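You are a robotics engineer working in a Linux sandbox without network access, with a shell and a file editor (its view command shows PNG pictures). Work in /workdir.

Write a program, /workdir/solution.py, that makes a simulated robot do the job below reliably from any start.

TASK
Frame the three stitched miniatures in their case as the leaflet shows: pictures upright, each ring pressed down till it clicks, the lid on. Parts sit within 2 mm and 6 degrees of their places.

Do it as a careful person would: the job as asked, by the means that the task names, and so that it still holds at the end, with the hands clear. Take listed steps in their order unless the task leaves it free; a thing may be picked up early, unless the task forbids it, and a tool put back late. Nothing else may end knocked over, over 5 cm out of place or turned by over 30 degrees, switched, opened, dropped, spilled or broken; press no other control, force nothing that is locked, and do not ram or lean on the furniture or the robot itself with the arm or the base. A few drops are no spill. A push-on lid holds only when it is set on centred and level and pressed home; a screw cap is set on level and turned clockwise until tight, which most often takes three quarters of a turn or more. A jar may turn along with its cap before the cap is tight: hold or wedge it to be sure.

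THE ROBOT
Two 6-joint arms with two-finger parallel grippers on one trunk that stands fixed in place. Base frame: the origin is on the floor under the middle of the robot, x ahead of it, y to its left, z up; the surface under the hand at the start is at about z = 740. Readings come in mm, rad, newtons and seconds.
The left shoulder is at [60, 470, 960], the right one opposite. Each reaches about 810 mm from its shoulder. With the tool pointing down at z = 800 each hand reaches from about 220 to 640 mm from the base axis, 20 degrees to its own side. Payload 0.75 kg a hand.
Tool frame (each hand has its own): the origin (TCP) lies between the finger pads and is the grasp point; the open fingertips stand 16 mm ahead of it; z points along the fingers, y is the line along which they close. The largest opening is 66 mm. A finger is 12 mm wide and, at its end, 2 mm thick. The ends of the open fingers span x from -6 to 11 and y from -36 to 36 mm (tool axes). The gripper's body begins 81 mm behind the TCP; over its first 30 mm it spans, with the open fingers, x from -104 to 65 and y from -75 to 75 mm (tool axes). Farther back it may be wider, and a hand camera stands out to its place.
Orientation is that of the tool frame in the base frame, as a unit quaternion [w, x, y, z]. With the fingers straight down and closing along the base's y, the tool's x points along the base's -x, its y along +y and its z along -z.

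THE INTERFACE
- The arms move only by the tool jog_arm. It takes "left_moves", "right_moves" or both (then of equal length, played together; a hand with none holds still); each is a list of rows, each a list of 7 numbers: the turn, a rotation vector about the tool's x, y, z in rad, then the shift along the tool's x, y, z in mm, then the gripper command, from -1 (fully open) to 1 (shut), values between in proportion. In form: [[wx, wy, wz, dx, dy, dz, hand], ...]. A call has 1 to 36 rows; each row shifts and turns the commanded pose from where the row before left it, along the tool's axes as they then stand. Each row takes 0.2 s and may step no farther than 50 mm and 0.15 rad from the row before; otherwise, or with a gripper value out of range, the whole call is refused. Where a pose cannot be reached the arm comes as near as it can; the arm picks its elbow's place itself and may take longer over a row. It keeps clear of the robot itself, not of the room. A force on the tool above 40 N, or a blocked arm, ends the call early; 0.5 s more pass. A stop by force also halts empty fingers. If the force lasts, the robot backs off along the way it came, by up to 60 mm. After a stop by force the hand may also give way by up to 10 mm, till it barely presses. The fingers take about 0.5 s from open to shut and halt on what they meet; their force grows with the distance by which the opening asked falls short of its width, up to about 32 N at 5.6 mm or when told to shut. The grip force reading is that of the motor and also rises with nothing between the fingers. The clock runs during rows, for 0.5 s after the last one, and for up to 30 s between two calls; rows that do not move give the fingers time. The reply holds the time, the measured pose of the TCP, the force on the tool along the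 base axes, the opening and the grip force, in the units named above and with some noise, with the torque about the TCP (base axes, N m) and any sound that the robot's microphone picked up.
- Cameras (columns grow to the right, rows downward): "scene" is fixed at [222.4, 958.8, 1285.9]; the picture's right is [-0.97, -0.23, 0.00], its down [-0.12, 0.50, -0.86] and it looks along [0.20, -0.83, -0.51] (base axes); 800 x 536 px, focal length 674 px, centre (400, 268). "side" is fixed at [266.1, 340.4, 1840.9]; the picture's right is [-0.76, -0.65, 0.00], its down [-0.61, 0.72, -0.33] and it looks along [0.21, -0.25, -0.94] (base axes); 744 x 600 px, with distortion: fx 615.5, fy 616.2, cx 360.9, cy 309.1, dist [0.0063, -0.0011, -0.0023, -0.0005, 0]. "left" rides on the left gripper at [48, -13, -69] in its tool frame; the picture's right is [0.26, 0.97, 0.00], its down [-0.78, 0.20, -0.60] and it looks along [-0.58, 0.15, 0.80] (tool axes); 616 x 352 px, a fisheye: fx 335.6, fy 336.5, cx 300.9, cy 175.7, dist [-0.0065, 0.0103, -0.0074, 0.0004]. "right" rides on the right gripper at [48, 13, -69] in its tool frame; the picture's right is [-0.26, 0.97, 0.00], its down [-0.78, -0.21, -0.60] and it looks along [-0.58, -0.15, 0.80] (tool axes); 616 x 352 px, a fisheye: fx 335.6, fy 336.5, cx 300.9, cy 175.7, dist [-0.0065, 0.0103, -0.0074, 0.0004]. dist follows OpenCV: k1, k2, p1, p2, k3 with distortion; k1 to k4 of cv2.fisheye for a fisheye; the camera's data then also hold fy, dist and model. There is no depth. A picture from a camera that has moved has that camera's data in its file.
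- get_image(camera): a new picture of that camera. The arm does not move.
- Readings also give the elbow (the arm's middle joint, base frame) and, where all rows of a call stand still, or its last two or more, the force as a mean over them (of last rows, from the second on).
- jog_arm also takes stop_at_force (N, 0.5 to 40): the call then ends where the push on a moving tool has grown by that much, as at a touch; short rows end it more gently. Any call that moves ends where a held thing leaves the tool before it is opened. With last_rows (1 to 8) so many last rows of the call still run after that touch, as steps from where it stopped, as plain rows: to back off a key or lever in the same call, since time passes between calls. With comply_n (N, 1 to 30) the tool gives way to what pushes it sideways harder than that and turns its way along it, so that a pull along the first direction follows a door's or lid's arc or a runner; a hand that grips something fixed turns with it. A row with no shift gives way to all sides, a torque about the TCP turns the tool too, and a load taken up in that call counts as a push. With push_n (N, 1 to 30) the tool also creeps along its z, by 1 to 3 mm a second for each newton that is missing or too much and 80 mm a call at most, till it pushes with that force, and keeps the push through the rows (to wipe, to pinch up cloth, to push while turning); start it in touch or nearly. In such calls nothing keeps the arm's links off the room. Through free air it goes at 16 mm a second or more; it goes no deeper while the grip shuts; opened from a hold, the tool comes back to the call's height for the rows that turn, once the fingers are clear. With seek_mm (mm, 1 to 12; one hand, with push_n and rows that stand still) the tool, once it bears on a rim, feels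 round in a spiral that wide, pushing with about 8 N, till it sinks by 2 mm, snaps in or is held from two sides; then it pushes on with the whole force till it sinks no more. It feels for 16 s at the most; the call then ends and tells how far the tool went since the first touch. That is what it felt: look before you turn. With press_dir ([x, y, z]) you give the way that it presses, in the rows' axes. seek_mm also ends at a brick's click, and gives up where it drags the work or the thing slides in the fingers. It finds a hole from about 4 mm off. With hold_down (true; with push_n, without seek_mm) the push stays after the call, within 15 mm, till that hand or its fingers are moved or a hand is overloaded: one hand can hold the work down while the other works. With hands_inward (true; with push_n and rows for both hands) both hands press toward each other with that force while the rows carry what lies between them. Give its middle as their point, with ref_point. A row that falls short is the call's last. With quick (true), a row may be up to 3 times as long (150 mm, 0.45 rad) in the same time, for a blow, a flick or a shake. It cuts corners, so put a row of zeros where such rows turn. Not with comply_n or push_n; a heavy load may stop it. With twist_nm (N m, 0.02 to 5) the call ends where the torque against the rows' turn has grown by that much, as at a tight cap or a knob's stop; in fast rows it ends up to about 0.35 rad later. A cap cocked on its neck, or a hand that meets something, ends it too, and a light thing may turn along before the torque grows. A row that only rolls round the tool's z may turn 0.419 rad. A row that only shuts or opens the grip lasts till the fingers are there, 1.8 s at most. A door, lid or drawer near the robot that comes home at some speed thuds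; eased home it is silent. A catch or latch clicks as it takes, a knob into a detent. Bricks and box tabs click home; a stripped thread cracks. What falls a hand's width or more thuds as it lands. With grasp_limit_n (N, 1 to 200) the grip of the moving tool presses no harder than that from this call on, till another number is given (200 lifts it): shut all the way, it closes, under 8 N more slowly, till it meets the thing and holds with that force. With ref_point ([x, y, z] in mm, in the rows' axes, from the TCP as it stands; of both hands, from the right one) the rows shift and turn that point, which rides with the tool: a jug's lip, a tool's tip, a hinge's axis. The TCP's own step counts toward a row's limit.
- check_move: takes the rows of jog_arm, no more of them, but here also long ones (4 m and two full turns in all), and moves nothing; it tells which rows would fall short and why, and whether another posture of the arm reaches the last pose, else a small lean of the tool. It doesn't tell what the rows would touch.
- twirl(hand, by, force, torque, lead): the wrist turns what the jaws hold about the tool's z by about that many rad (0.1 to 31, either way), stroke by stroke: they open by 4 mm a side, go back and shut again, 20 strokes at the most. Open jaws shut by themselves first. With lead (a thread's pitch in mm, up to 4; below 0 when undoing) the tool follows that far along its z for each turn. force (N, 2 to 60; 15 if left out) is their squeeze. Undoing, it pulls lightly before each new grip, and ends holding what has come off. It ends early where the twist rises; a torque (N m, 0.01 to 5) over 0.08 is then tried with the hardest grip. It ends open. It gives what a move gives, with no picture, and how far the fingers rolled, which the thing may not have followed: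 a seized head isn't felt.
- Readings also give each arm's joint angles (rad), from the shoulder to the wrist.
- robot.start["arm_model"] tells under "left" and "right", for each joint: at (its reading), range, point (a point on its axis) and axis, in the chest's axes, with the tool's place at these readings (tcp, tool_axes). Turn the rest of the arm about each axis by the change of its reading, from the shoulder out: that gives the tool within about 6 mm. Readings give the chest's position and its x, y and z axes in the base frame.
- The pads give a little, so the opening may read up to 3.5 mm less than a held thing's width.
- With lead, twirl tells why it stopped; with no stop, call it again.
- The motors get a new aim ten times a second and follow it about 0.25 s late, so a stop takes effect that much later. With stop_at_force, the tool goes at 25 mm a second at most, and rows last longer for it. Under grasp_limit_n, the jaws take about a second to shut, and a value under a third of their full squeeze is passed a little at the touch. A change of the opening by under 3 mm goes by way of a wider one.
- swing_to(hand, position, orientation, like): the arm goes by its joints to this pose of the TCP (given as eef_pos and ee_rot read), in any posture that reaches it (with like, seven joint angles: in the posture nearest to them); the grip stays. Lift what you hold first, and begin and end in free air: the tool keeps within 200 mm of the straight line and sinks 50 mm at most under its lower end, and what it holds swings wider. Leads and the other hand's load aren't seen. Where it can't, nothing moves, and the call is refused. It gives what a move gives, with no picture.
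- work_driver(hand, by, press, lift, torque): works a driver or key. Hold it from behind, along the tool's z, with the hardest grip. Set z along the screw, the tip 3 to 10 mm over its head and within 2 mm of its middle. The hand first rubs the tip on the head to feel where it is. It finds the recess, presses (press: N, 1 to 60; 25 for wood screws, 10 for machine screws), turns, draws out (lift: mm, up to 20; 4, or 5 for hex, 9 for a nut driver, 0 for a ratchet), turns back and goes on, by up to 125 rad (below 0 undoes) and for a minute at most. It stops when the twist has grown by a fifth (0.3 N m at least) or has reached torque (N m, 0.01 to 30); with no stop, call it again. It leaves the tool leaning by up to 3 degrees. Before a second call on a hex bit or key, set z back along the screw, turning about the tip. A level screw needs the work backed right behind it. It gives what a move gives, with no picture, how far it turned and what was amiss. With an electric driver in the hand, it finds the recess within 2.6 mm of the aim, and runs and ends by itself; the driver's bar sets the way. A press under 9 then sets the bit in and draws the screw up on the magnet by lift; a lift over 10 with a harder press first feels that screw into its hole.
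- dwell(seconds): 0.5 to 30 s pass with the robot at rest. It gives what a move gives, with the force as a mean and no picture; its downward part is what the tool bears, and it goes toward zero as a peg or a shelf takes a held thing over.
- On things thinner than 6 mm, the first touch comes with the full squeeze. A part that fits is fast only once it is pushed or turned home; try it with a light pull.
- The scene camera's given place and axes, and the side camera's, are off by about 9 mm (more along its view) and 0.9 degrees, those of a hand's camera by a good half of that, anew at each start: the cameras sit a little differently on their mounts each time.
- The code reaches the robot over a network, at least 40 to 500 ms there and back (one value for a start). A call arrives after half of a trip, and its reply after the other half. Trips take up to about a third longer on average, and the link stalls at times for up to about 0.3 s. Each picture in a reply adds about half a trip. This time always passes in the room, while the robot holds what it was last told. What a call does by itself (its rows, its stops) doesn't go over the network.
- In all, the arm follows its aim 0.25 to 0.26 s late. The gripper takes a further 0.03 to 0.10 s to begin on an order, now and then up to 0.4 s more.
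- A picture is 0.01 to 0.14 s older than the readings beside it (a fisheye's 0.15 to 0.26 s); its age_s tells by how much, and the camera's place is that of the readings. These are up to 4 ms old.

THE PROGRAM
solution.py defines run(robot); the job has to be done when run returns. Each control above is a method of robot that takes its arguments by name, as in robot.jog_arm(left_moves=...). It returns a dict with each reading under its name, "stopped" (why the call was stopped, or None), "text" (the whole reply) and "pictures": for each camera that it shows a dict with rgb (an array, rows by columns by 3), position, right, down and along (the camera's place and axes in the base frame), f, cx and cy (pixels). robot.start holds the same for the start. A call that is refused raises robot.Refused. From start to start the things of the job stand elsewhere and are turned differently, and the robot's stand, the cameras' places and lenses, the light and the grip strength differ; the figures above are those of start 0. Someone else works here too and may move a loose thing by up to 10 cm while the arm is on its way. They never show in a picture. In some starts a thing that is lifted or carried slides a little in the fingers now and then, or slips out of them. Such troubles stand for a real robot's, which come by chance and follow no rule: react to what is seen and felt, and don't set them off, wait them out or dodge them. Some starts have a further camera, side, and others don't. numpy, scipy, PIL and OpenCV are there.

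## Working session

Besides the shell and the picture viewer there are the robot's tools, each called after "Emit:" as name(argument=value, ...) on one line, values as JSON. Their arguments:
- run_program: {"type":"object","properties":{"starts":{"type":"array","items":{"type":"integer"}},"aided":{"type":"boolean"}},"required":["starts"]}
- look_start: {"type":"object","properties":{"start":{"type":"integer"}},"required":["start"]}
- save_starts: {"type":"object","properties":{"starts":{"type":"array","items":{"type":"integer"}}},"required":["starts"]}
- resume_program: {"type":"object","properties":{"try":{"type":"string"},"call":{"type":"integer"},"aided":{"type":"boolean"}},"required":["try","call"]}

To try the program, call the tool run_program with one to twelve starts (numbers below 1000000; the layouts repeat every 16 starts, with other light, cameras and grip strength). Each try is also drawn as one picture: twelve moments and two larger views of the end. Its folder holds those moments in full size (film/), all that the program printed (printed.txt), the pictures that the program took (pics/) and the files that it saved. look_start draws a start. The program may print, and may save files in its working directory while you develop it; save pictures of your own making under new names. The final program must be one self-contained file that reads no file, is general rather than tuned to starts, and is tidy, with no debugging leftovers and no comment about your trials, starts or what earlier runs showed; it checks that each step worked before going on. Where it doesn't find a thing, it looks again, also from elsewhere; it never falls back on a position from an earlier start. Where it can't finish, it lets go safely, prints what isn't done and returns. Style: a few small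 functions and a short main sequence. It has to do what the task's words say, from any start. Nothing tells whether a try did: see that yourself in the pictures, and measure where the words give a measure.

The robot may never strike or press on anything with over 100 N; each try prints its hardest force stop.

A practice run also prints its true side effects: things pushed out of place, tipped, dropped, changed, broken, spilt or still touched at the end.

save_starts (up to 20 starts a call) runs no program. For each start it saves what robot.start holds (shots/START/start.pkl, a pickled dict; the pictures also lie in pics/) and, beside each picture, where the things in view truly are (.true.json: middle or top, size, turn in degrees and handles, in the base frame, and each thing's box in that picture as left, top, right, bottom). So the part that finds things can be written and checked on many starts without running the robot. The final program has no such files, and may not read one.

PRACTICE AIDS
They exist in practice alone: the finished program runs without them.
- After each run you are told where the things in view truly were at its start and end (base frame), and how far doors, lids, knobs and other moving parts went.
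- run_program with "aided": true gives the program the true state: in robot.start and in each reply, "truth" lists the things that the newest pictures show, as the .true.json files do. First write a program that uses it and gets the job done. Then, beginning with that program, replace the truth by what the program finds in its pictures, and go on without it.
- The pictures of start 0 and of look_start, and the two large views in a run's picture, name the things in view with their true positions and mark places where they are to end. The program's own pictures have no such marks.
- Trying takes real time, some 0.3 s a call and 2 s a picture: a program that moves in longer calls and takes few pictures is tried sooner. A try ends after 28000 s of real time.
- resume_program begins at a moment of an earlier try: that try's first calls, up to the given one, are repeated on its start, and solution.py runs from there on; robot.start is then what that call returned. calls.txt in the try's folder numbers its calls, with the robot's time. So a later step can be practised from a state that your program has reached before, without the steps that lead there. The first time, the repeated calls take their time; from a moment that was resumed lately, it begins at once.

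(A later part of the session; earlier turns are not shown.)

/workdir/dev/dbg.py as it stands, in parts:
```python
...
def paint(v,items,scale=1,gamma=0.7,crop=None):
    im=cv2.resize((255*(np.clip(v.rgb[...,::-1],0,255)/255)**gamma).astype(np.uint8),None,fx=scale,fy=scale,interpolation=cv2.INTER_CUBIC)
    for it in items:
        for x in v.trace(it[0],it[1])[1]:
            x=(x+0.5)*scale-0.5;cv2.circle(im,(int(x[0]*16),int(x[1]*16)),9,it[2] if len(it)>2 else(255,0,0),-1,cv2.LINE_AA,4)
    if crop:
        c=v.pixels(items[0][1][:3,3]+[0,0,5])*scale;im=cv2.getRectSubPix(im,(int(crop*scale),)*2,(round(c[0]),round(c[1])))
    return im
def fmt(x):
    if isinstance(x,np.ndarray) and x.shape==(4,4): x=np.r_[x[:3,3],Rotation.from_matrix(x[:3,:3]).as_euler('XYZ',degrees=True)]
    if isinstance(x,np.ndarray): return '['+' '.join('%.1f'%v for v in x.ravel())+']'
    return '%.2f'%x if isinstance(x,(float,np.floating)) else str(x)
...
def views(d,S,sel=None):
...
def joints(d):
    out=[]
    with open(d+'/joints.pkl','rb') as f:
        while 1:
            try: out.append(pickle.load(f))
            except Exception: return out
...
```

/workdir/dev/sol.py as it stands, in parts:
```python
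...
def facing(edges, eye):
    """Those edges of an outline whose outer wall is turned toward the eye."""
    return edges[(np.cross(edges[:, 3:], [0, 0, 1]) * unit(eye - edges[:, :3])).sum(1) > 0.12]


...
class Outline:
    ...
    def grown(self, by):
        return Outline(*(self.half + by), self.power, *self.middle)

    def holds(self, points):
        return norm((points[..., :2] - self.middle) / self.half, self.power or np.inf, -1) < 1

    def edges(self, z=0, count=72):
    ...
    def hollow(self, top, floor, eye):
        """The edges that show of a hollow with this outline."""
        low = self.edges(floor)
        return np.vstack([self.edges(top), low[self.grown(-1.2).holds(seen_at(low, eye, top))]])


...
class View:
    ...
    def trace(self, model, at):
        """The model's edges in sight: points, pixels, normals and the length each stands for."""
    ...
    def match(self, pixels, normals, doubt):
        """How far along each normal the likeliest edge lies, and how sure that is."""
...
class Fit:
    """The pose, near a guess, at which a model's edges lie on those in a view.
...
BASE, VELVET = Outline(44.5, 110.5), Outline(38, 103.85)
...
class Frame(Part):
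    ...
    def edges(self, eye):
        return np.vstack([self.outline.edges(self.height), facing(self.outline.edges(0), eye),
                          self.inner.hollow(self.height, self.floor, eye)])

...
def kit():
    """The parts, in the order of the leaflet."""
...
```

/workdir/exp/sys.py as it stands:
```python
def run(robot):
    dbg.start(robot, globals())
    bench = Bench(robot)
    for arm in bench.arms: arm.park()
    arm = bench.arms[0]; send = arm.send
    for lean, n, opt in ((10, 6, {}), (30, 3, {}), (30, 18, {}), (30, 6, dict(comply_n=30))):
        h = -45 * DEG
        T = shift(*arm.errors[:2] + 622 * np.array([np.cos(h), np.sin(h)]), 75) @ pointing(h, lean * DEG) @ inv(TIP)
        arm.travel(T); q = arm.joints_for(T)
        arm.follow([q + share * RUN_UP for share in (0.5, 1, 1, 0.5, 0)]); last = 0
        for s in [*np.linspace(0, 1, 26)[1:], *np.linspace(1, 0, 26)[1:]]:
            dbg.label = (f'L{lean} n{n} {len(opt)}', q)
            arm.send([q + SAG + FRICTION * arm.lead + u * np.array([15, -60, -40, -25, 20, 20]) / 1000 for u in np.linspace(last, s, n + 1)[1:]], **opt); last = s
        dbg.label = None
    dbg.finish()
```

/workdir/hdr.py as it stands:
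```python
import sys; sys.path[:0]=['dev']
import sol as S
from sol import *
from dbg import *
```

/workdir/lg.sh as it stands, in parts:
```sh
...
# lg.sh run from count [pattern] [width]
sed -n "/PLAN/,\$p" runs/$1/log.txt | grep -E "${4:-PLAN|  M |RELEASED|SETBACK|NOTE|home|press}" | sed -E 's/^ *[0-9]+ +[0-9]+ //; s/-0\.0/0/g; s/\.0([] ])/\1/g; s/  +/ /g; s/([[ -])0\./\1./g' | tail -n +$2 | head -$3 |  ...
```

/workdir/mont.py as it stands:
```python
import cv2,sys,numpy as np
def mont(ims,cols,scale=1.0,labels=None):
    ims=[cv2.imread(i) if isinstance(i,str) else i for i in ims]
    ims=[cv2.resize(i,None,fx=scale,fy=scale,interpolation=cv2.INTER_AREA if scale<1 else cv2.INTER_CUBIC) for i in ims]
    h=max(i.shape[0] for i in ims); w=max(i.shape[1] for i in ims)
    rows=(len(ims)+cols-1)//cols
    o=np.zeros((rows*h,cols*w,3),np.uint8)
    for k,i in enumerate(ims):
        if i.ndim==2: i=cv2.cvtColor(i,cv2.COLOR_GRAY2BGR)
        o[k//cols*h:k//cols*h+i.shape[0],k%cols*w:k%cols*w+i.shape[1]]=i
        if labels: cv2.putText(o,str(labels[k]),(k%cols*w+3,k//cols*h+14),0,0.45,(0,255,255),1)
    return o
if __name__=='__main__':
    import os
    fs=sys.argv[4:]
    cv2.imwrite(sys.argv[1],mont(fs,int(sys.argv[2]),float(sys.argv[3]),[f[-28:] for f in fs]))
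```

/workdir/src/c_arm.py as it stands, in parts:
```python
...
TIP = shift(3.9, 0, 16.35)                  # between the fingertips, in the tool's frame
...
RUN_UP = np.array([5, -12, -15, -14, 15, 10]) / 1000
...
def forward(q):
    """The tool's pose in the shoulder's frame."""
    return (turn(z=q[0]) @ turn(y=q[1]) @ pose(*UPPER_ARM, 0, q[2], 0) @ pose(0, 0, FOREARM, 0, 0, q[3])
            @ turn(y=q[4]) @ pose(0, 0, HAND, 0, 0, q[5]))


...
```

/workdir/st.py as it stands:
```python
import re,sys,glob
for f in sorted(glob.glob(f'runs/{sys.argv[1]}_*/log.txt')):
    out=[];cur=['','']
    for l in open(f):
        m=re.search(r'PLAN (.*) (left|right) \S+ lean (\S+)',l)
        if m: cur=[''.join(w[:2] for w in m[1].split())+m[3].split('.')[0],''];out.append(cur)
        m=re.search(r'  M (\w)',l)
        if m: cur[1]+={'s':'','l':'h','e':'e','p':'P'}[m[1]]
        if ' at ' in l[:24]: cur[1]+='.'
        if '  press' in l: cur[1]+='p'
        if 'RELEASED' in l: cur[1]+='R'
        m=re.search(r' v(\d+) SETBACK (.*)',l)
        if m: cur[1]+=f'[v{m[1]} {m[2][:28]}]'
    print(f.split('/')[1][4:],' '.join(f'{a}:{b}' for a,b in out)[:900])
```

Emit:
run_program(starts=[0,1,2,3,6,8,10,15,14,29], aided=true)

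```text
start 0: the program ran to its end; ended at 1161 s after 601 calls; force stops 0; side effects: none; picture: runs/022_start0/film.png
truly, at the start (base frame, mm): oval frame back middle [384.0, 430.0, 753.0], turned -49.0 degrees; posy miniature middle [518.0, 520.0, 746.0], turned -6.0 degrees; square frame back middle [586.0, 344.0, 753.0], turned 0.0 degrees; sampler miniature middle [465.0, 406.0, 755.0], turned 14.0 degrees; round frame back middle [640.0, 207.0, 753.0], turned 107.0 degrees; moon miniature middle [665.0, 320.0, 755.0], turned -108.0 degrees; case lid middle [574.0, -290.0, 773.0], turned -174.0 degrees; oval frame ring middle [391.0, -325.0, 750.0], turned 30.0 degrees; square frame ring middle [392.0, 59.0, 753.0], turned 15.0 degrees; round frame ring middle [666.0, -182.0, 753.0], turned -4.0 degrees; miniature case middle [500.0, 80.0, 758.0], turned -90.0 degrees; teal project board middle [540.0, 80.0, 747.0], turned -90.0 degrees
truly, at the end (base frame, mm): oval frame back middle [501.0, 147.0, 768.0], turned 91.0 degrees; posy miniature middle [501.0, 147.0, 775.0], turned -88.0 degrees; square frame back middle [500.0, 11.0, 768.0], turned 0.0 degrees; sampler miniature middle [500.0, 12.0, 775.0], turned 180.0 degrees; round frame back middle [501.0, 79.0, 768.0], turned 76.0 degrees; moon miniature middle [501.0, 79.0, 775.0], turned -90.0 degrees; case lid middle [501.0, 79.0, 785.0], turned -90.0 degrees; oval frame ring middle [501.0, 147.0, 776.0], turned 92.0 degrees; square frame ring middle [500.0, 11.0, 776.0], turned 0.0 degrees; round frame ring middle [501.0, 79.0, 776.0], turned 180.0 degrees
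The three miniatures are framed and the lid is on.

start 1: the program ran to its end; ended at 855 s after 523 calls; force stops 0; side effects: none; picture: runs/022_start1/film.png
truly, at the start (base frame, mm): oval frame back middle [414.0, 342.0, 749.0], turned -97.0 degrees; posy miniature middle [387.0, 112.0, 755.0], turned 36.0 degrees; square frame back middle [636.0, 146.0, 753.0], turned -89.0 degrees; sampler miniature middle [559.0, 156.0, 755.0], turned -161.0 degrees; round frame back middle [628.0, 239.0, 753.0], turned -23.0 degrees; moon miniature middle [486.0, 174.0, 755.0], turned -3.0 degrees; case lid middle [575.0, -345.0, 773.0], turned 81.0 degrees; oval frame ring middle [452.0, -516.0, 744.0], turned 150.0 degrees; square frame ring middle [388.0, 18.0, 753.0], turned -60.0 degrees; round frame ring middle [431.0, -352.0, 753.0], turned -161.0 degrees; miniature case middle [500.0, -70.0, 758.0], turned -90.0 degrees; teal project board middle [540.0, -70.0, 747.0], turned -90.0 degrees
truly, at the end (base frame, mm): oval frame back middle [501.0, -1.0, 768.0], turned -91.0 degrees; posy miniature middle [501.0, -1.0, 775.0], turned -92.0 degrees; square frame back middle [501.0, -137.0, 768.0], turned 0.0 degrees; sampler miniature middle [501.0, -137.0, 775.0], turned 0.0 degrees; round frame back middle [501.0, -69.0, 768.0], turned 112.0 degrees; moon miniature middle [502.0, -68.0, 775.0], turned -91.0 degrees; case lid middle [501.0, -69.0, 785.0], turned 90.0 degrees; oval frame ring middle [501.0, -1.0, 776.0], turned 86.0 degrees; square frame ring middle [501.0, -137.0, 776.0], turned 0.0 degrees; round frame ring middle [501.0, -69.0, 776.0], turned -71.0 degrees
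The three miniatures are framed and the lid is on.

start 2: the program ran to its end; ended at 903 s after 479 calls; force stops 0; side effects: none; picture: runs/022_start2/film.png
truly, at the start (base frame, mm): oval frame back middle [591.0, 75.0, 753.0], turned 127.0 degrees; posy miniature middle [584.0, -167.0, 755.0], turned 16.0 degrees; square frame back middle [382.0, -10.0, 753.0], turned -3.0 degrees; sampler miniature middle [405.0, -144.0, 755.0], turned 109.0 degrees; round frame back middle [526.0, 293.0, 749.0], turned 43.0 degrees; moon miniature middle [415.0, 155.0, 755.0], turned 68.0 degrees; case lid middle [574.0, -409.0, 773.0], turned 88.0 degrees; oval frame ring middle [430.0, -523.0, 750.0], turned -53.0 degrees; square frame ring middle [369.0, -278.0, 751.0], turned 21.0 degrees; round frame ring middle [475.0, -442.0, 753.0], turned 9.0 degrees; miniature case middle [500.0, -120.0, 758.0], turned -90.0 degrees; teal project board middle [540.0, -120.0, 747.0], turned -90.0 degrees
truly, at the end (base frame, mm): oval frame back middle [501.0, -51.0, 768.0], turned -90.0 degrees; posy miniature middle [502.0, -52.0, 775.0], turned -91.0 degrees; square frame back middle [500.0, -188.0, 768.0], turned -90.0 degrees; sampler miniature middle [500.0, -188.0, 775.0], turned 90.0 degrees; round frame back middle [501.0, -119.0, 768.0], turned -45.0 degrees; moon miniature middle [501.0, -119.0, 775.0], turned -89.0 degrees; case lid middle [502.0, -119.0, 785.0], turned 90.0 degrees; oval frame ring middle [501.0, -51.0, 776.0], turned -93.0 degrees; square frame ring middle [500.0, -188.0, 776.0], turned 90.0 degrees; round frame ring middle [501.0, -119.0, 776.0], turned 8.0 degrees
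The three miniatures are framed and the lid is on.

start 3: the program ran to its end; ended at 797 s after 470 calls; force stops 0; side effects: none; picture: runs/022_start3/film.png
truly, at the start (base frame, mm): oval frame back middle [620.0, 123.0, 753.0], turned 34.0 degrees; posy miniature middle [595.0, 375.0, 755.0], turned -138.0 degrees; square frame back middle [629.0, 263.0, 753.0], turned 58.0 degrees; sampler miniature middle [378.0, 369.0, 755.0], turned -8.0 degrees; round frame back middle [361.0, 296.0, 750.0], turned -152.0 degrees; moon miniature middle [606.0, 514.0, 746.0], turned -44.0 degrees; case lid middle [582.0, -272.0, 773.0], turned -178.0 degrees; oval frame ring middle [374.0, -72.0, 753.0], turned 164.0 degrees; square frame ring middle [400.0, 92.0, 753.0], turned -119.0 degrees; round frame ring middle [605.0, 28.0, 753.0], turned -118.0 degrees; miniature case middle [500.0, 80.0, 758.0], turned -90.0 degrees; teal project board middle [540.0, 80.0, 747.0], turned -90.0 degrees
truly, at the end (base frame, mm): oval frame back middle [501.0, 147.0, 768.0], turned 91.0 degrees; posy miniature middle [500.0, 147.0, 775.0], turned -89.0 degrees; square frame back middle [501.0, 10.0, 768.0], turned 0.0 degrees; sampler miniature middle [502.0, 10.0, 775.0], turned -180.0 degrees; round frame back middle [501.0, 79.0, 768.0], turned -31.0 degrees; moon miniature middle [501.0, 79.0, 775.0], turned -89.0 degrees; case lid middle [502.0, 78.0, 785.0], turned 90.0 degrees; oval frame ring middle [501.0, 147.0, 776.0], turned -88.0 degrees; square frame ring middle [501.0, 10.0, 776.0], turned -90.0 degrees; round frame ring middle [501.0, 79.0, 776.0], turned -179.0 degrees
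The three miniatures are framed and the lid is on.

start 6: the program ran to its end; ended at 969 s after 570 calls; force stops 0; side effects: none; picture: runs/022_start6/film.png
truly, at the start (base frame, mm): oval frame back middle [645.0, 112.0, 753.0], turned 52.0 degrees; posy miniature middle [607.0, 188.0, 755.0], turned -94.0 degrees; square frame back middle [374.0, 149.0, 753.0], turned 177.0 degrees; sampler miniature middle [372.0, 9.0, 755.0], turned -115.0 degrees; round frame back middle [367.0, 338.0, 751.0], turned 27.0 degrees; moon miniature middle [650.0, 266.0, 755.0], turned 7.0 degrees; case lid middle [629.0, -327.0, 773.0], turned 179.0 degrees; oval frame ring middle [394.0, -413.0, 751.0], turned 124.0 degrees; square frame ring middle [393.0, -175.0, 753.0], turned 35.0 degrees; round frame ring middle [431.0, -251.0, 753.0], turned 2.0 degrees; miniature case middle [500.0, -20.0, 758.0], turned -90.0 degrees; teal project board middle [540.0, -20.0, 747.0], turned -90.0 degrees
truly, at the end (base frame, mm): oval frame back middle [501.0, 49.0, 768.0], turned 90.0 degrees; posy miniature middle [501.0, 50.0, 775.0], turned -90.0 degrees; square frame back middle [501.0, -88.0, 768.0], turned 0.0 degrees; sampler miniature middle [500.0, -88.0, 775.0], turned 90.0 degrees; round frame back middle [501.0, -19.0, 768.0], turned 25.0 degrees; moon miniature middle [501.0, -19.0, 775.0], turned -90.0 degrees; case lid middle [502.0, -18.0, 785.0], turned -90.0 degrees; oval frame ring middle [501.0, 49.0, 776.0], turned 88.0 degrees; square frame ring middle [501.0, -88.0, 776.0], turned -90.0 degrees; round frame ring middle [501.0, -19.0, 776.0], turned -88.0 degrees
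The three miniatures are framed and the lid is on.

start 8: the program ran to its end; ended at 1083 s after 627 calls; force stops 0; side effects: none; picture: runs/022_start8/film.png
truly, at the start (base frame, mm): oval frame back middle [370.0, 174.0, 751.0], turned 178.0 degrees; posy miniature middle [620.0, 408.0, 755.0], turned -54.0 degrees; square frame back middle [549.0, 310.0, 753.0], turned 140.0 degrees; sampler miniature middle [418.0, 242.0, 755.0], turned 107.0 degrees; round frame back middle [663.0, 130.0, 753.0], turned -136.0 degrees; moon miniature middle [402.0, 419.0, 755.0], turned 61.0 degrees; case lid middle [636.0, -245.0, 773.0], turned 36.0 degrees; oval frame ring middle [426.0, -255.0, 753.0], turned -114.0 degrees; square frame ring middle [367.0, 43.0, 751.0], turned -116.0 degrees; round frame ring middle [602.0, -93.0, 753.0], turned -62.0 degrees; miniature case middle [500.0, 80.0, 758.0], turned -90.0 degrees; teal project board middle [540.0, 80.0, 747.0], turned -90.0 degrees
truly, at the end (base frame, mm): oval frame back middle [500.0, 148.0, 768.0], turned -90.0 degrees; posy miniature middle [500.0, 148.0, 775.0], turned -90.0 degrees; square frame back middle [500.0, 12.0, 768.0], turned 0.0 degrees; sampler miniature middle [500.0, 12.0, 775.0], turned -180.0 degrees; round frame back middle [500.0, 81.0, 768.0], turned -112.0 degrees; moon miniature middle [500.0, 81.0, 775.0], turned -90.0 degrees; case lid middle [314.0, 39.0, 764.0], turned 90.0 degrees; oval frame ring middle [500.0, 148.0, 776.0], turned -88.0 degrees; square frame ring middle [500.0, 12.0, 776.0], turned -90.0 degrees; round frame ring middle [500.0, 81.0, 776.0], turned 120.0 degrees
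Stopped (lid: it is not where it should be). Not in place: lid

start 10: the program ran to its end; ended at 2946 s after 1114 calls; force stops 0; side effects: none; picture: runs/022_start10/film.png
truly, at the start (base frame, mm): oval frame back middle [574.0, 246.0, 753.0], turned -78.0 degrees; posy miniature middle [372.0, 103.0, 755.0], turned 109.0 degrees; square frame back middle [512.0, 140.0, 753.0], turned -111.0 degrees; sampler miniature middle [639.0, 182.0, 755.0], turned -81.0 degrees; round frame back middle [310.0, 405.0, 744.0], turned 136.0 degrees; moon miniature middle [403.0, 217.0, 755.0], turned 102.0 degrees; case lid middle [570.0, -275.0, 773.0], turned -90.0 degrees; oval frame ring middle [414.0, -419.0, 751.0], turned -174.0 degrees; square frame ring middle [385.0, -119.0, 753.0], turned -95.0 degrees; round frame ring middle [406.0, -212.0, 753.0], turned 5.0 degrees; miniature case middle [500.0, -20.0, 758.0], turned -90.0 degrees; teal project board middle [540.0, -20.0, 747.0], turned -90.0 degrees
truly, at the end (base frame, mm): oval frame back middle [500.0, 49.0, 768.0], turned -89.0 degrees; posy miniature middle [372.0, 103.0, 755.0], turned 109.0 degrees; square frame back middle [512.0, 140.0, 753.0], turned -111.0 degrees; sampler miniature middle [639.0, 182.0, 755.0], turned -81.0 degrees; round frame back middle [287.0, 413.0, 766.0], turned 74.0 degrees; moon miniature middle [403.0, 217.0, 755.0], turned 102.0 degrees; case lid middle [570.0, -275.0, 773.0], turned -90.0 degrees; oval frame ring middle [414.0, -419.0, 751.0], turned -174.0 degrees; square frame ring middle [385.0, -119.0, 753.0], turned -95.0 degrees; round frame ring middle [406.0, -212.0, 753.0], turned 5.0 degrees
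Stopped (round back: it is not to be seen). Not in place: round back, square back, posy, moon, sampler, oval ring, round ring, square ring, lid

start 15: the program ran to its end; ended at 1039 s after 613 calls; force stops 0; side effects: none; picture: runs/022_start15/film.png
truly, at the start (base frame, mm): oval frame back middle [649.0, 151.0, 753.0], turned -64.0 degrees; posy miniature middle [411.0, 382.0, 746.0], turned 32.0 degrees; square frame back middle [594.0, 302.0, 753.0], turned 168.0 degrees; sampler miniature middle [503.0, 101.0, 755.0], turned 179.0 degrees; round frame back middle [426.0, 92.0, 753.0], turned -80.0 degrees; moon miniature middle [582.0, 63.0, 755.0], turned 1.0 degrees; case lid middle [583.0, -396.0, 773.0], turned -85.0 degrees; oval frame ring middle [432.0, -251.0, 753.0], turned -116.0 degrees; square frame ring middle [360.0, -134.0, 750.0], turned 127.0 degrees; round frame ring middle [669.0, -115.0, 753.0], turned -148.0 degrees; miniature case middle [500.0, -70.0, 758.0], turned -90.0 degrees; teal project board middle [540.0, -70.0, 747.0], turned -90.0 degrees
truly, at the end (base frame, mm): oval frame back middle [500.0, -1.0, 768.0], turned -90.0 degrees; posy miniature middle [501.0, -2.0, 775.0], turned -89.0 degrees; square frame back middle [500.0, -137.0, 768.0], turned 0.0 degrees; sampler miniature middle [500.0, -137.0, 775.0], turned 0.0 degrees; round frame back middle [500.0, -70.0, 768.0], turned -170.0 degrees; moon miniature middle [500.0, -70.0, 775.0], turned -90.0 degrees; case lid middle [501.0, -69.0, 785.0], turned -90.0 degrees; oval frame ring middle [500.0, -1.0, 776.0], turned 93.0 degrees; square frame ring middle [500.0, -137.0, 776.0], turned 0.0 degrees; round frame ring middle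 [500.0, -70.0, 776.0], turned -90.0 degrees
The three miniatures are framed and the lid is on.

start 14: the program ran to its end; ended at 999 s after 543 calls; force stops 0; side effects: none; picture: runs/022_start14/film.png
truly, at the start (base frame, mm): oval frame back middle [663.0, -187.0, 753.0], turned -91.0 degrees; posy miniature middle [601.0, -233.0, 755.0], turned -178.0 degrees; square frame back middle [633.0, 313.0, 744.0], turned -83.0 degrees; sampler miniature middle [398.0, 165.0, 755.0], turned -60.0 degrees; round frame back middle [368.0, 248.0, 751.0], turned -61.0 degrees; moon miniature middle [649.0, 47.0, 755.0], turned -13.0 degrees; case lid middle [388.0, -104.0, 773.0], turned 91.0 degrees; oval frame ring middle [393.0, -289.0, 753.0], turned -173.0 degrees; square frame ring middle [666.0, -320.0, 753.0], turned 105.0 degrees; round frame ring middle [419.0, -524.0, 750.0], turned 32.0 degrees; miniature case middle [500.0, -120.0, 758.0], turned -90.0 degrees; teal project board middle [540.0, -120.0, 747.0], turned -90.0 degrees
truly, at the end (base frame, mm): oval frame back middle [500.0, -52.0, 768.0], turned -90.0 degrees; posy miniature middle [501.0, -53.0, 775.0], turned -90.0 degrees; square frame back middle [499.0, -189.0, 768.0], turned 90.0 degrees; sampler miniature middle [499.0, -189.0, 775.0], turned -90.0 degrees; round frame back middle [500.0, -120.0, 768.0], turned -123.0 degrees; moon miniature middle [500.0, -120.0, 775.0], turned -90.0 degrees; case lid middle [501.0, -120.0, 785.0], turned -90.0 degrees; oval frame ring middle [500.0, -52.0, 776.0], turned 88.0 degrees; square frame ring middle [499.0, -189.0, 776.0], turned 180.0 degrees; round frame ring middle [500.0, -120.0, 776.0], turned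 32.0 degrees
The three miniatures are framed and the lid is on.

start 29: the program ran to its end; ended at 1044 s after 587 calls; force stops 0; side effects: none; picture: runs/022_start29/film.png
truly, at the start (base frame, mm): oval frame back middle [371.0, 263.0, 752.0], turned 99.0 degrees; posy miniature middle [627.0, 50.0, 755.0], turned 6.0 degrees; square frame back middle [563.0, 262.0, 753.0], turned 159.0 degrees; sampler miniature middle [567.0, 341.0, 755.0], turned 133.0 degrees; round frame back middle [642.0, 244.0, 753.0], turned -177.0 degrees; moon miniature middle [384.0, 366.0, 755.0], turned -121.0 degrees; case lid middle [591.0, -320.0, 773.0], turned -96.0 degrees; oval frame ring middle [486.0, -387.0, 753.0], turned 88.0 degrees; square frame ring middle [362.0, -324.0, 750.0], turned -158.0 degrees; round frame ring middle [623.0, -109.0, 753.0], turned -136.0 degrees; miniature case middle [500.0, -20.0, 758.0], turned -90.0 degrees; teal project board middle [540.0, -20.0, 747.0], turned -90.0 degrees
truly, at the end (base frame, mm): oval frame back middle [502.0, 47.0, 768.0], turned -89.0 degrees; posy miniature middle [502.0, 47.0, 775.0], turned -88.0 degrees; square frame back middle [501.0, -89.0, 768.0], turned 0.0 degrees; sampler miniature middle [501.0, -90.0, 775.0], turned 0.0 degrees; round frame back middle [501.0, -21.0, 768.0], turned 124.0 degrees; moon miniature middle [501.0, -21.0, 775.0], turned -89.0 degrees; case lid middle [501.0, -21.0, 785.0], turned -90.0 degrees; oval frame ring middle [502.0, 47.0, 776.0], turned -89.0 degrees; square frame ring middle [501.0, -89.0, 776.0], turned -90.0 degrees; round frame ring middle [501.0, -21.0, 776.0], turned -105.0 degrees
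The three miniatures are framed and the lid is on.
```

```bash
cd /workdir; python3 st.py 022; cat runs/022_*/printed.txt
```

```text
start0 ovba0:.hhheeePR roba20:.heePR sqba30:.hePR po0:.hhheeeePR mo20:.hheePR sa30:.heePR ovri0:. ovri0:.hhheepPR rori35:. rori15:.heeppPR sqri30:.hhhepPRRRRR li0:. li15:[v157 it is not where it should be] li15:[v161 it is not where it should be] li15:[v165 it is not where it should be] li15:[v169 it is not where it should be] li15:[v173 it is not where it should be] li15:.[v179 it is not where it should be] li15:.heppppppPR
start1 ovba30:..hePR roba15:. roba15:.heeePR sqba35:. sqba5:.heePR po30:.heePR mo0:. mo15:.hhePR sa10:.. sa5:.hePR ovri35:.heepPR rori15:.hheeppPR sqri10:.hheeppPRRRRR li15:.hheppppppPR
start10 ovba20:.heeeePR roba30:[v53 it is not where it should be][v92 it is not to be seen][v129 it is not to be seen][v166 it is not to be seen][v203 it is not to be seen][v240 it is not to be seen][v277 it is not to be seen][v314 it is not to be seen][v351 it is not to be seen][v388 it is not to be seen]
start14 ovba35:.hhePR roba5:. roba10:.hhheeePR sqba15:. sqba-5:.hhePR po25:.hhePR mo49:. mo10:.hhePR sa0:. sa-5:.hhhePR ovri25:.hepPR rori10:.hhepPR sqri20:.hepPRRRRR li10:.heppppPR
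start15 ovba35:.hhhePR roba5:. roba15:.heeeePR sqba5:. sqba-5:.hhheeeePR po30:.hheeeePR mo30:. mo15:.hheePR sa10:. sa-5:.hePR ovri35:.hhheePR rori43:.hhepPR sqri-5:.hhheepPRRRRR li15:.hepppppPR
start2 ovba30:. ovba25:.hePR roba0:. roba10:.heePR sqba5:.hePR po15:. po25:.hhePR mo5:. mo10:.heePRRR sa0:.hePR ovri25:.hhepPR rori10:.heeppPR sqri5:.hheepPRRRRRR li10:.hepppppPR
start29 ovba25:..hheePR roba30:.heeeeeheePR sqba0:. sqba15:[v67 it is not where it should be] sqba15:.hheePR po43:. po25:.heeeePR mo30:..hheeePR sa0:. sa15:.hheePR ovri0:. ovri25:.heeeepPR rori30:.hheeppPR sqri15:.hepPRRRRR li25:.hhheppppPR
start3 ovba30:.hheePR roba15:.hePR sqba30:.hePR po0:.hheeeeehePR mo15:.heeePRRR sa30:.heePR ovri15:.hheppPR rori40:.hhhepPR sqri30:.heeepppPRRRRR li0:. li15:.hepppppPR
start6 ovba35:.heePR roba30:.hhh[v51 it does not get over its hom] roba25:.hheeeePR sqba5:. sqba15:.hePR po25:.hePR mo35:.hhheePR sa15:.hheePR ovri0:. ovri25:.hhheepPR rori25:.hheppPR sqri15:.heepPRRRRR li25:.heeppppppppPR
start8 ovba0:.heePR roba35:.[v44 it is not where it should be] roba15:.heePR sqba30:..hhheeeeePR po0:.hhheePR mo15:.hheeeeehePRRR sa30:.heePR ovri0:. ovri0:.hheepPR rori30:. rori15:.heepPR sqri30:..hepPRRRRR li20:. li15:[v167 it is not where it should be] li15:[v170 it is not where it should be] li15:[v173 it is not where it should be] li15:[v176 it is not where it should be] li15:[v179 it is not where it should be] li15:[v182 it is not where it should be] li15:[v185 it is not where it should be] li15:[v188 it is not where it should be] li15:[v191 it is not where it should be]
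The three miniatures are framed and the lid is on.
The three miniatures are framed and the lid is on.
Stopped (round back: it is not to be seen). Not in place: round back, square back, posy, moon, sampler, oval ring, round ring, square ring, lid
The three miniatures are framed and the lid is on.
The three miniatures are framed and the lid is on.
The three miniatures are framed and the lid is on.
The three miniatures are framed and the lid is on.
The three miniatures are framed and the lid is on.
The three miniatures are framed and the lid is on.
Stopped (lid: it is not where it should be). Not in place: lid
```

```bash
cd /workdir; f(){ grep -vE "gap" runs/022_start$1/log.txt | grep -E " v($2) " | sed -E 's/^ *[0-9]+ +//; s/-0\.0/0/g; s/  +/ /g' | cut -c1-170; }; f 10 "5[1-6]"; echo; f 8 "16[3-9]"; echo; f 8 "4[1-6]"; echo; f 0 "17[6-9]|18[01]"; python3 mont.py v/a.png 3 0.6 runs/022_start10/o/{052,053,055}.jpg runs/022_start8/o/{166,167,044}.jpg runs/022_start0/o/{173,178,179}.jpg
```

```text
312 c144 v51 refind 0.79 [-194.3 423.8 -8.0 -0.2 0.3 0.0]
312 c144 v51 identify [-194.0 424.1 -2.3] round back 0.75 [-194.1 423.8 -8.4 -0.2 0.1 0] TRUE[-190.0 424.0 -8.6 0.0 -134.0] [6.2 4.5 3.3 0.5 5.4 4.2]
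312 c144 v51 PLAN round back left 1.83 lean 30.00 [0.0 0.0 15.0 0 0.0 60.0]
312 c144 v51 anchored [-1.2 -10.5 -4.3 0.2 4.9 0]
320 c146 v52 pre 0.73 [-194.3 424.1 -9.8 0 -0.2 0] TRUE[-190.0 424.0 -8.6 0.0 -134.0]
330 c151 v52 settle 5 [-0.8 0.3 0.3] [-0.4 4.5 8.1 -3.6 -0.7 6.4]
330 c152 v53 SETBACK it is not where it should be
341 c155 v54 CASE 0.70 [0.0 0.7 0.5 0 0.2 0]
348 c158 v55 refind 0.08 [-193.7 433.2 -11.9 -0.5 2.9 0.0]
348 c158 v55 identify [-194.3 424.1 -3.8]
353 c160 v56 refind 0.06 [-203.3 420.7 -9.8 -2.9 3.2 0.1]
353 c160 v56 identify [-194.3 424.1 -3.8]

851 c501 v163 at 0.52 [136.7 -324.5 -0.4 -0.3 -0.5 126.6] [-0.4 -0.8 0.4]
853 c502 v163 width 15.00 15.40 33.30
854 c504 v164 held 0.60 [-1.0 -2.8 2.6 -0.9 1.0 0.0] 15.00
879 c514 v166 refind 0.68 [-186.9 -40.4 -9.5 -0.2 -0.4 179.7]
879 c514 v166 identify [-185.0 -40.0 -3.0] lid 0.63 [-186.7 -40.5 -9.6 -0.2 -0.6 179.7] TRUE[-186.0 -41.0 -9.1 0.0 -180.0] 
879 c514 v166 PLAN lid left 0.67 lean 15.00 [0.0 0.0 11.0 0 0.0 0.0]
879 c514 v166 anchored [-3.7 -5.7 -16.8 1.8 7.1 -2.3]
886 c516 v167 SETBACK it is not where it should be
898 c522 v168 CASE 0.67 [-0.2 0.7 0.3 0 0.4 0.0]
902 c524 v169 refind 0.68 [-187.0 -40.5 -9.5 -0.1 -0.3 179.7]
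902 c524 v169 identify [-186.8 -40.5 -3.6] lid 0.63 [-186.8 -40.6 -9.6 -0.2 -0.6 179.7] TRUE[-186.0 -41.0 -9.1 0.0 -180.0] 
902 c524 v169 PLAN lid left 0.67 lean 15.00 [0.0 0.0 11.0 0 0.0 0.0]
902 c524 v169 anchored [-1.1 -31.0 -0.5 -0.8 -2.1 2.7]

225 c121 v41 refind 0.75 [162.5 49.9 1.5 -0.1 0.2 0.2]
225 c121 v41 identify [163.1 50.2 6.9] round back 0.75 [162.9 49.8 1.2 -0.1 0.0 0.3] TRUE[163.0 50.0 0.4 0.0 -46.0] [4.2 5.0 3.5 -0.3 5.4 3.9]
225 c121 v41 PLAN round back left 2.56 lean 35.00 [0.0 0.0 15.0 0 0.0 -60.0]
225 c121 v41 anchored [1.2 -18.7 5.4 -0.2 -14.6 7.7]
230 c123 v42 pre 0.75 [162.9 49.8 -0.1 0 -0.1 0.3] TRUE[163.0 50.0 0.4 0.0 -46.0]
234 c125 v42 settle 2 [0.1 -0.3 -0.3] [-1.3 -0.6 -5.0 1.5 4.4 0.1]
234 c126 v43 at 0.70 [163.1 50.2 -0.4 -0.1 -0.2 0.4] [-0.5 -0.6 0.1]
235 c127 v43 width 52.20 54.00 33.20
237 c129 v44 SETBACK it is not where it should be
255 c138 v46 CASE 0.59 [0.1 0.1 0.4 0 0.4 0]

1055 c532 v176 pre 0.50 [-185.1 -81.4 -7.9 -0.7 0.5 -0.1] TRUE[-187.0 -78.0 -9.1 0.0 -180.0]
1058 c533 v176 settle 1 [-0.5 -1.0 1.6] [0.6 -1.0 1.2 -1.4 2.5 -0.8]
1058 c534 v177 at 0.47 [-185.2 -81.1 -7.9 -0.7 0.5 -0.1] [-1.5 -1.3 2.0]
1061 c535 v177 width 14.90 15.40 32.00
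1062 c537 v178 held 0.55 [1.6 0.6 -1.3 0.1 0.2 0.0] 14.90
1071 c539 v179 SETBACK it is not where it should be
1098 c548 v181 CASE 0.77 [0.0 0.3 1.3 0 0.6 0.0][ WARN:0@0.042] global loadsave.cpp:275 findDecoder imread_('runs/022_start10/o/055.jpg'): can't open/read file: check file path/integrity
Traceback (most recent call last):
  File "/workdir/mont.py", line 16, in <module>
    cv2.imwrite(sys.argv[1],mont(fs,int(sys.argv[2]),float(sys.argv[3]),[f[-28:] for f in fs]))
                            ~~~~^^^^^^^^^^^^^^^^^^^^^^^^^^^^^^^^^^^^^^^^^^^^^^^^^^^^^^^^^^^^^^
  File "/workdir/mont.py", line 4, in mont
    ims=[cv2.resize(i,None,fx=scale,fy=scale,interpolation=cv2.INTER_AREA if scale<1 else cv2.INTER_CUBIC) for i in ims]
         ~~~~~~~~~~^^^^^^^^^^^^^^^^^^^^^^^^^^^^^^^^^^^^^^^^^^^^^^^^^^^^^^^^^^^^^^^^^^^^^^^^^^^^^^^^^^^^^^^
cv2.error: OpenCV(4.12.0) /io/opencv/modules/imgproc/src/resize.cpp:4208: error: (-215:Assertion failed) !ssize.empty() in function 'resize'
```

View /workdir/v/a.png

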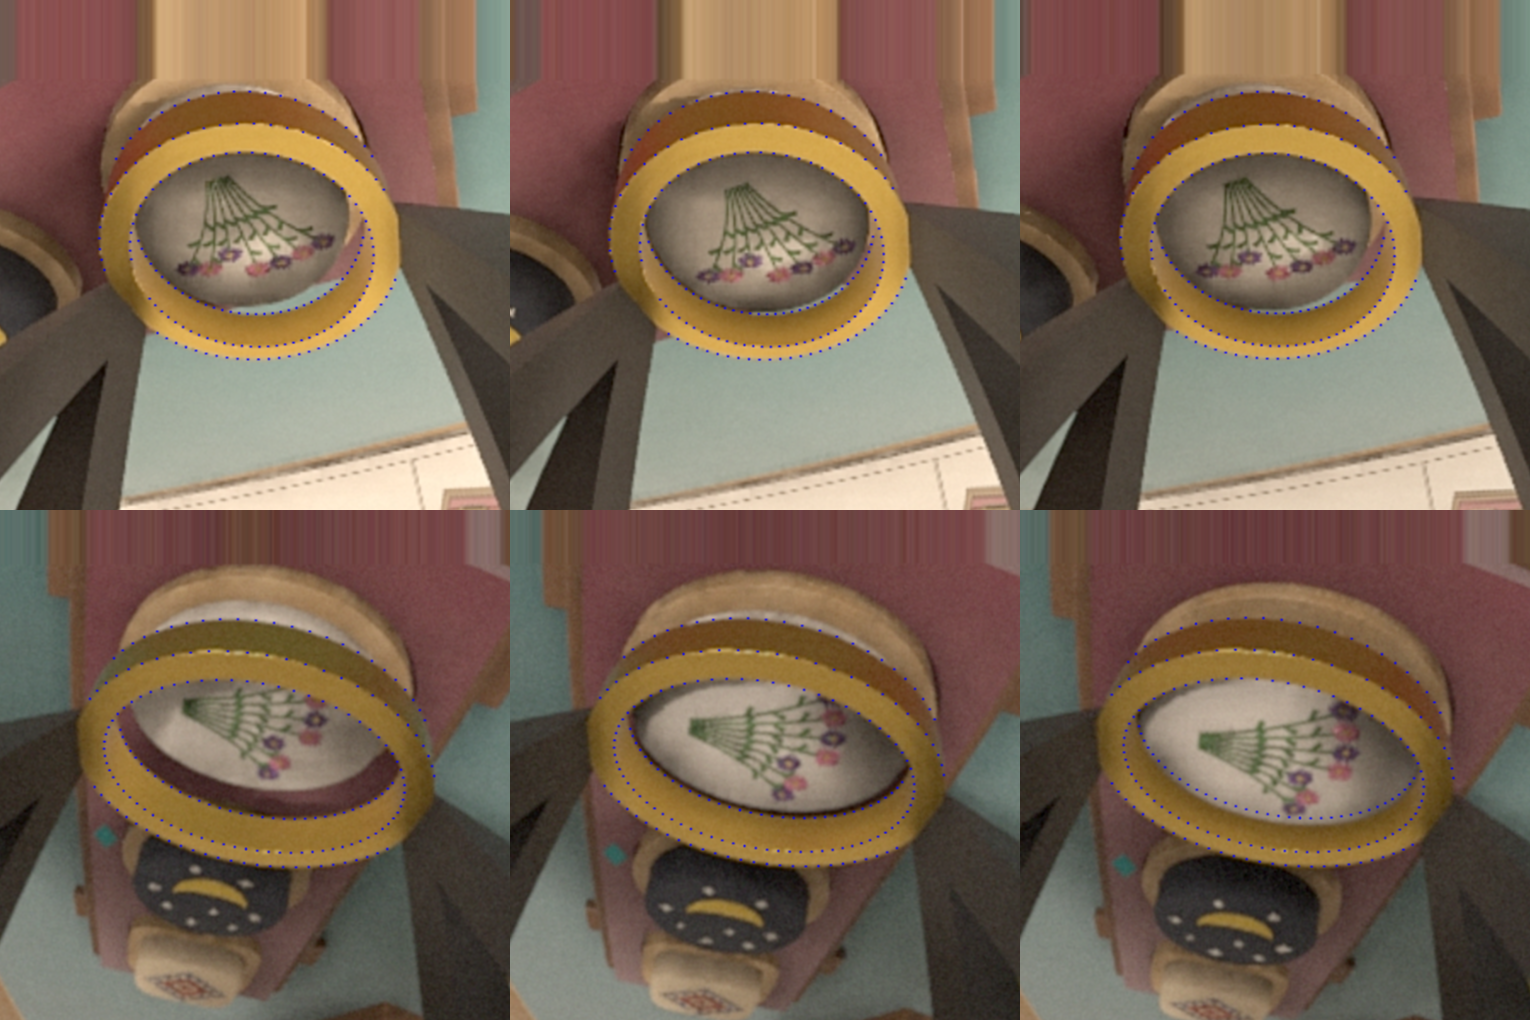

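```bash
cd /workdir; python3 mont.py v/b.png 3 0.55 runs/022_start10/o/{051,052,053}.jpg runs/022_start8/o/{166,167,044}.jpg runs/022_start0/o/{173,178,179}.jpg
```

```text
(no output)
```

View /workdir/v/b.png

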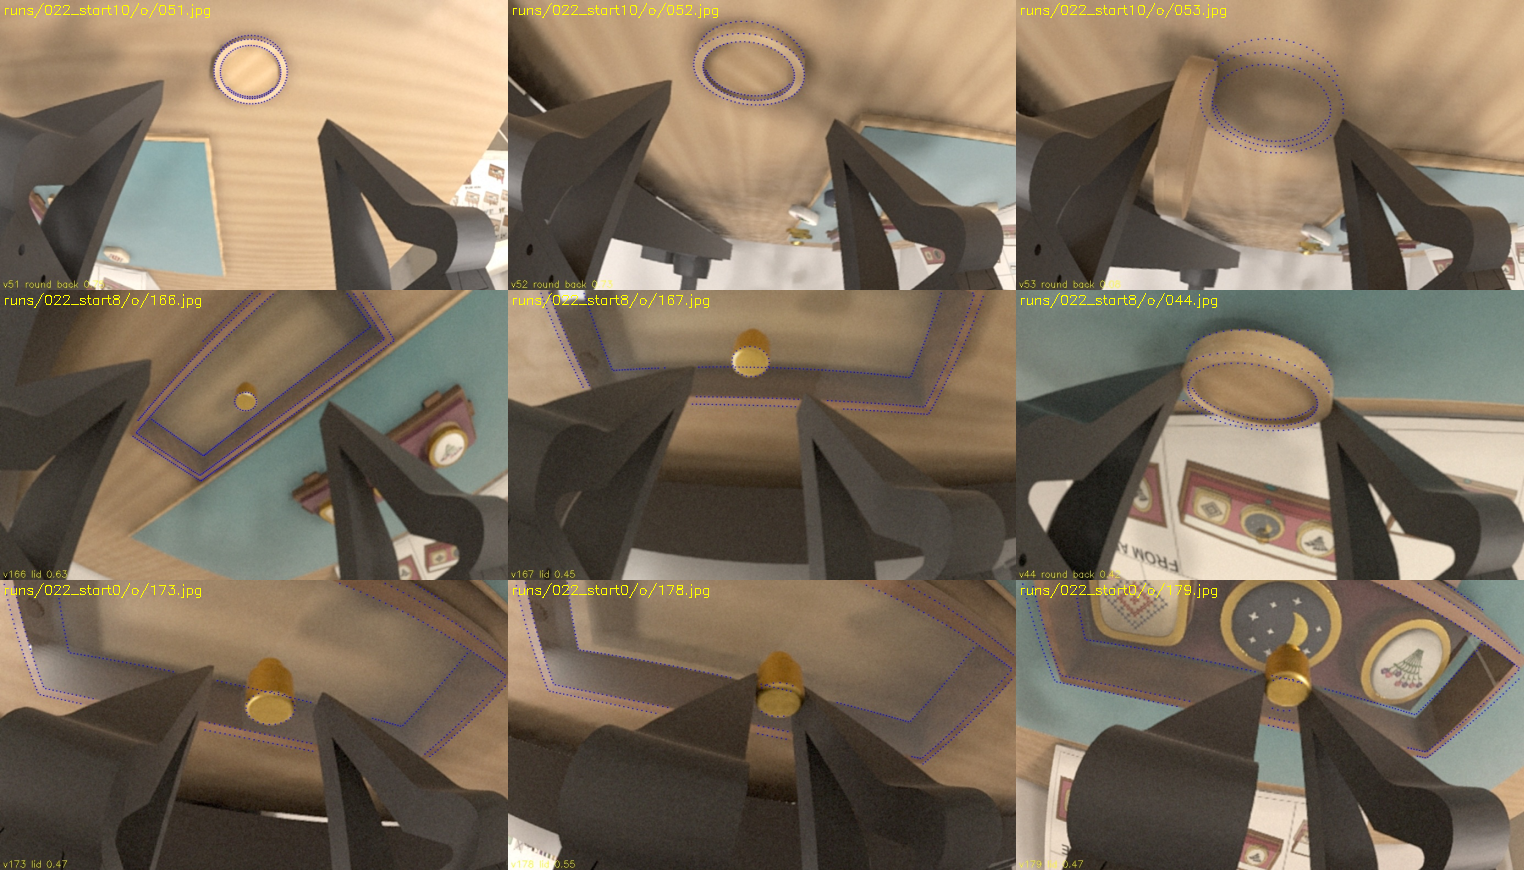

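```bash
cd /workdir; cat > t.py <<'E'
exec(open('/workdir/hdr.py').read())
import re,glob
rows=[]
for d in sorted(glob.glob('runs/02[02]_*')):
    log=open(d+'/log.txt').read();J={j['c']:j for j in joints(d)}
    for c0,c1,n in re.findall(r'c(\d+) v\d+ pre .*\n.*c(\d+) v\d+ +settle (\d)',log):
        c0,c1=int(c0),int(c1);end=forward(J[c1]['read'])@TIP
        e=[(inv(end)@forward(J[c]['read'])@TIP)[:3,3] for c in range(c0+1,c1+1)]
        ru=(inv(end)@forward(J[c1]['read']+RUN_UP)@TIP)[:3,3]
        rows.append((abs(ru[1]+e[0][1]),d[5:],c0,fmt(ru),*map(fmt,e[:3])))
        if d.endswith('022_start10') and c0==146:
            for c in range(145,152): print(fmt((inv(end)@forward(J[c]['read'])@TIP)[:3,3]),J[c]['F'],fmt(J[c]['trim']*1e3)) if c in J else 0
rows.sort(reverse=True)
for r in rows[:12]: print('%.1f'%r[0],*r[1:])
print(len(rows),np.percentile([r[0] for r in rows],[50,75,90]))
L=kit()[-1];names=['top near','top far','foot','inner near','inner far','inner low','knob']
ms=[lambda e:facing(BASE.edges(28.5),e),lambda e:facing(BASE.edges(28.5)*[1,1,1,-1,-1,-1],e),lambda e:facing(BASE.edges(0),e),lambda e:facing(L.inner.edges(28.5),e),lambda e:facing(L.inner.edges(28.5)*[1,1,1,-1,-1,-1],e),lambda e:L.inner.hollow(28.5,0,e)[len(L.inner.edges()):],lambda e:L.handle.edges(48.5,24)]
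print(names)
for d in sorted(glob.glob('runs/022_*')):
    o=[];sc=[]
    for v in views(d,S,'sight'):
        t=[t for t in v.x['tags'] if t[0]=='sight'][0]
        if t[1]!='lid':continue
        r=[]
        for m in ms:
            _,px,nn,ln=v.trace(m,t[3]);r.append([v.match(px,nn,1)[1]@ln,ln.sum()])
        o.append(r);sc.append(t[4])
    if o:o=np.mean(o,0);print(d[9:],*['%.2f(%d)'%(a/(b+1e-9),b) for a,b in o],fmt(np.percentile(sc,[0,50])*10))
E
python3 t.py
```

```text
[-0.4 3.8 -34.2] [1.8, 0.4, 2.9] [0.5 -0.5 -1.3 0.3 1.1 5.1]
[0.6 9.9 -5.5] [3.9, -0.8, 12.5] [0.5 -0.5 -1.3 0.3 1.1 5.1]
[-0.0 -0.9 2.1] [0.9, -0.1, 2.1] [-2.5 7.1 9.1 3.1 -3.0 7.8]
[0.6 -0.4 1.3] [2.0, 0.5, 2.6] [-0.0 5.7 8.6 -0.2 -1.7 7.3]
[1.8 -0.1 0.7] [1.3, 0.7, 1.5] [0.1 4.7 8.4 -1.3 -1.3 6.4]
[0.0 0.0 -0.0] [2.4, 0.8, 2.2] [-0.5 4.2 8.0 -2.1 -0.2 5.9]
18.9 022_start10 146 [-1.8 9.1 -5.9] [0.6 9.9 -5.5] [-0.0 -0.9 2.1] [0.6 -0.4 1.3]
13.5 020_start13 529 [-1.6 9.8 -5.7] [-0.9 3.7 -3.0] [-0.0 0.0 -0.0]
11.9 022_start1 95 [-5.5 9.7 -6.3] [0.4 2.2 -0.5] [1.6 0.1 -1.1] [0.0 -0.0 0.0]
11.2 022_start6 221 [-2.4 8.1 -5.6] [-1.4 3.0 -1.7] [1.0 0.3 -0.5] [-0.1 0.5 -0.8]
11.0 022_start8 451 [-5.1 8.7 -7.3] [-1.9 2.3 -1.2] [-1.6 0.5 -0.2] [0.0 0.0 -0.0]
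10.4 022_start29 293 [-7.6 8.4 -5.1] [-1.0 2.1 -0.7] [-1.6 1.5 -0.9] [-2.0 2.0 -0.6]
10.3 022_start29 495 [-1.6 9.9 -5.7] [-0.1 0.4 -2.3] [0.3 -0.0 -1.2] [0.0 0.0 0.0]
9.3 022_start15 258 [-8.9 -3.7 -3.3] [-1.6 -5.7 1.5] [-1.5 -0.2 -1.0] [0.7 -2.7 -1.0]
9.3 020_start13 352 [-7.6 8.4 -5.1] [-1.2 0.9 -1.8] [-0.0 -0.0 -0.0]
9.1 020_start12 374 [-2.5 -5.6 -7.3] [-0.4 -3.6 -1.2] [1.3 -2.4 -3.2] [-0.0 0.0 0.0]
8.8 020_start11 435 [-4.5 -4.9 -6.3] [-2.1 -3.9 -3.3] [-0.8 0.4 -0.5] [-0.0 -0.0 0.0]
8.1 020_start12 470 [-11.0 3.5 -7.3] [4.1 4.6 1.2] [1.6 -1.1 2.8] [2.2 -0.5 2.2]
245 [3.22 4.82 6.74]
['top near', 'top far', 'foot', 'inner near', 'inner far', 'inner low', 'knob']
start0 0.43(16) 0.54(89) 0.78(2) 0.68(26) 0.72(89) 0.36(113) 0.73(19) [4.1 5.2]
start1 0.52(17) 0.84(98) 0.78(1) 0.94(37) 0.73(99) 0.38(122) 0.72(17) [6.2 7.1]
start14 0.00(0) 0.75(60) 0.00(0) 0.94(1) 0.79(65) 0.42(87) 0.66(18) [5.9 7.1]
start15 0.87(2) 0.85(68) 0.00(0) 0.97(27) 0.77(68) 0.33(84) 0.77(17) [6.9 7.1]
start2 0.00(0) 0.85(88) 0.00(0) 0.94(26) 0.81(89) 0.33(109) 0.80(17) [6.5 7.2]
start29 0.67(27) 0.82(80) 0.73(8) 0.90(32) 0.71(78) 0.47(103) 0.57(16) [6.5 7.0]
start3 0.56(0) 0.79(72) 0.00(0) 0.86(6) 0.72(73) 0.38(98) 0.73(18) [5.8 6.9]
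start6 0.66(9) 0.84(58) 0.47(0) 0.92(31) 0.70(56) 0.39(79) 0.62(17) [6.0 7.7]
start8 0.00(0) 0.37(98) 0.00(0) 0.79(1) 0.69(95) 0.30(110) 0.74(22) [4.4 4.5]
```

```bash
cd /workdir; cat > t.py <<'E'
exec(open('/workdir/hdr.py').read())
import re,glob
L=kit()[-1];ims=[]
for d in sorted(glob.glob('runs/022_*')):
    o=[]
    for v in views(d,S,'sight'):
        t=[t for t in v.x['tags'] if t[0]=='sight'][0]
        if t[1]!='lid' or BASE.holds(t[3][:3,3]):continue
        at=Fit(v,L.upper_edges,t[3],(5,5,3,4,4,4),t[3]).pose
        r=[]
        for g in (-7.5,-7,-6.5,-6,-5.5,-5,-4.5,-4):
            O=BASE.grown(g);_,px,nn,ln=v.trace(lambda e:O.hollow(28.5,0,e)[len(O.edges()):],at);r.append(v.match(px,nn,1)[1]@ln/ln.sum())
        o.append(r)
        if len(o)==2 and len(ims)<2: ims.append(paint(v,[(L.edges,at)],1.25,0.6))
    if o:print(d[9:],len(o),fmt(np.mean(o,0)*10))
for v in views('runs/022_start8',S,[167]): ims.append(paint(v,[],1.25,0.6))
for v in views('runs/022_start0',S,[179]): ims.append(paint(v,[],1.25,0.6))
cv2.imwrite('v/b.png',mont([i[:300] for i in ims],2))
E
python3 t.py
```

```text
start0 21 [0.9 1.0 1.8 3.1 3.8 2.9 1.5 0.9]
start1 3 [0.3 0.5 1.4 3.2 4.6 4.1 2.2 0.8]
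start14 3 [1.4 1.0 1.9 4.9 6.9 5.4 2.4 0.9]
start15 3 [0.2 0.4 1.6 4.1 5.6 4.0 1.6 0.4]
start2 3 [0.2 0.4 1.4 3.6 5.1 4.0 1.8 0.5]
start29 3 [0.4 0.6 1.5 3.6 5.3 4.7 2.6 1.0]
start3 7 [1.0 0.8 1.6 3.7 5.1 4.0 1.9 0.6]
start6 3 [0.3 0.4 1.1 3.0 5.3 5.1 2.7 1.1]
start8 13 [0.8 1.0 1.5 2.5 3.1 2.6 1.6 1.0]
```

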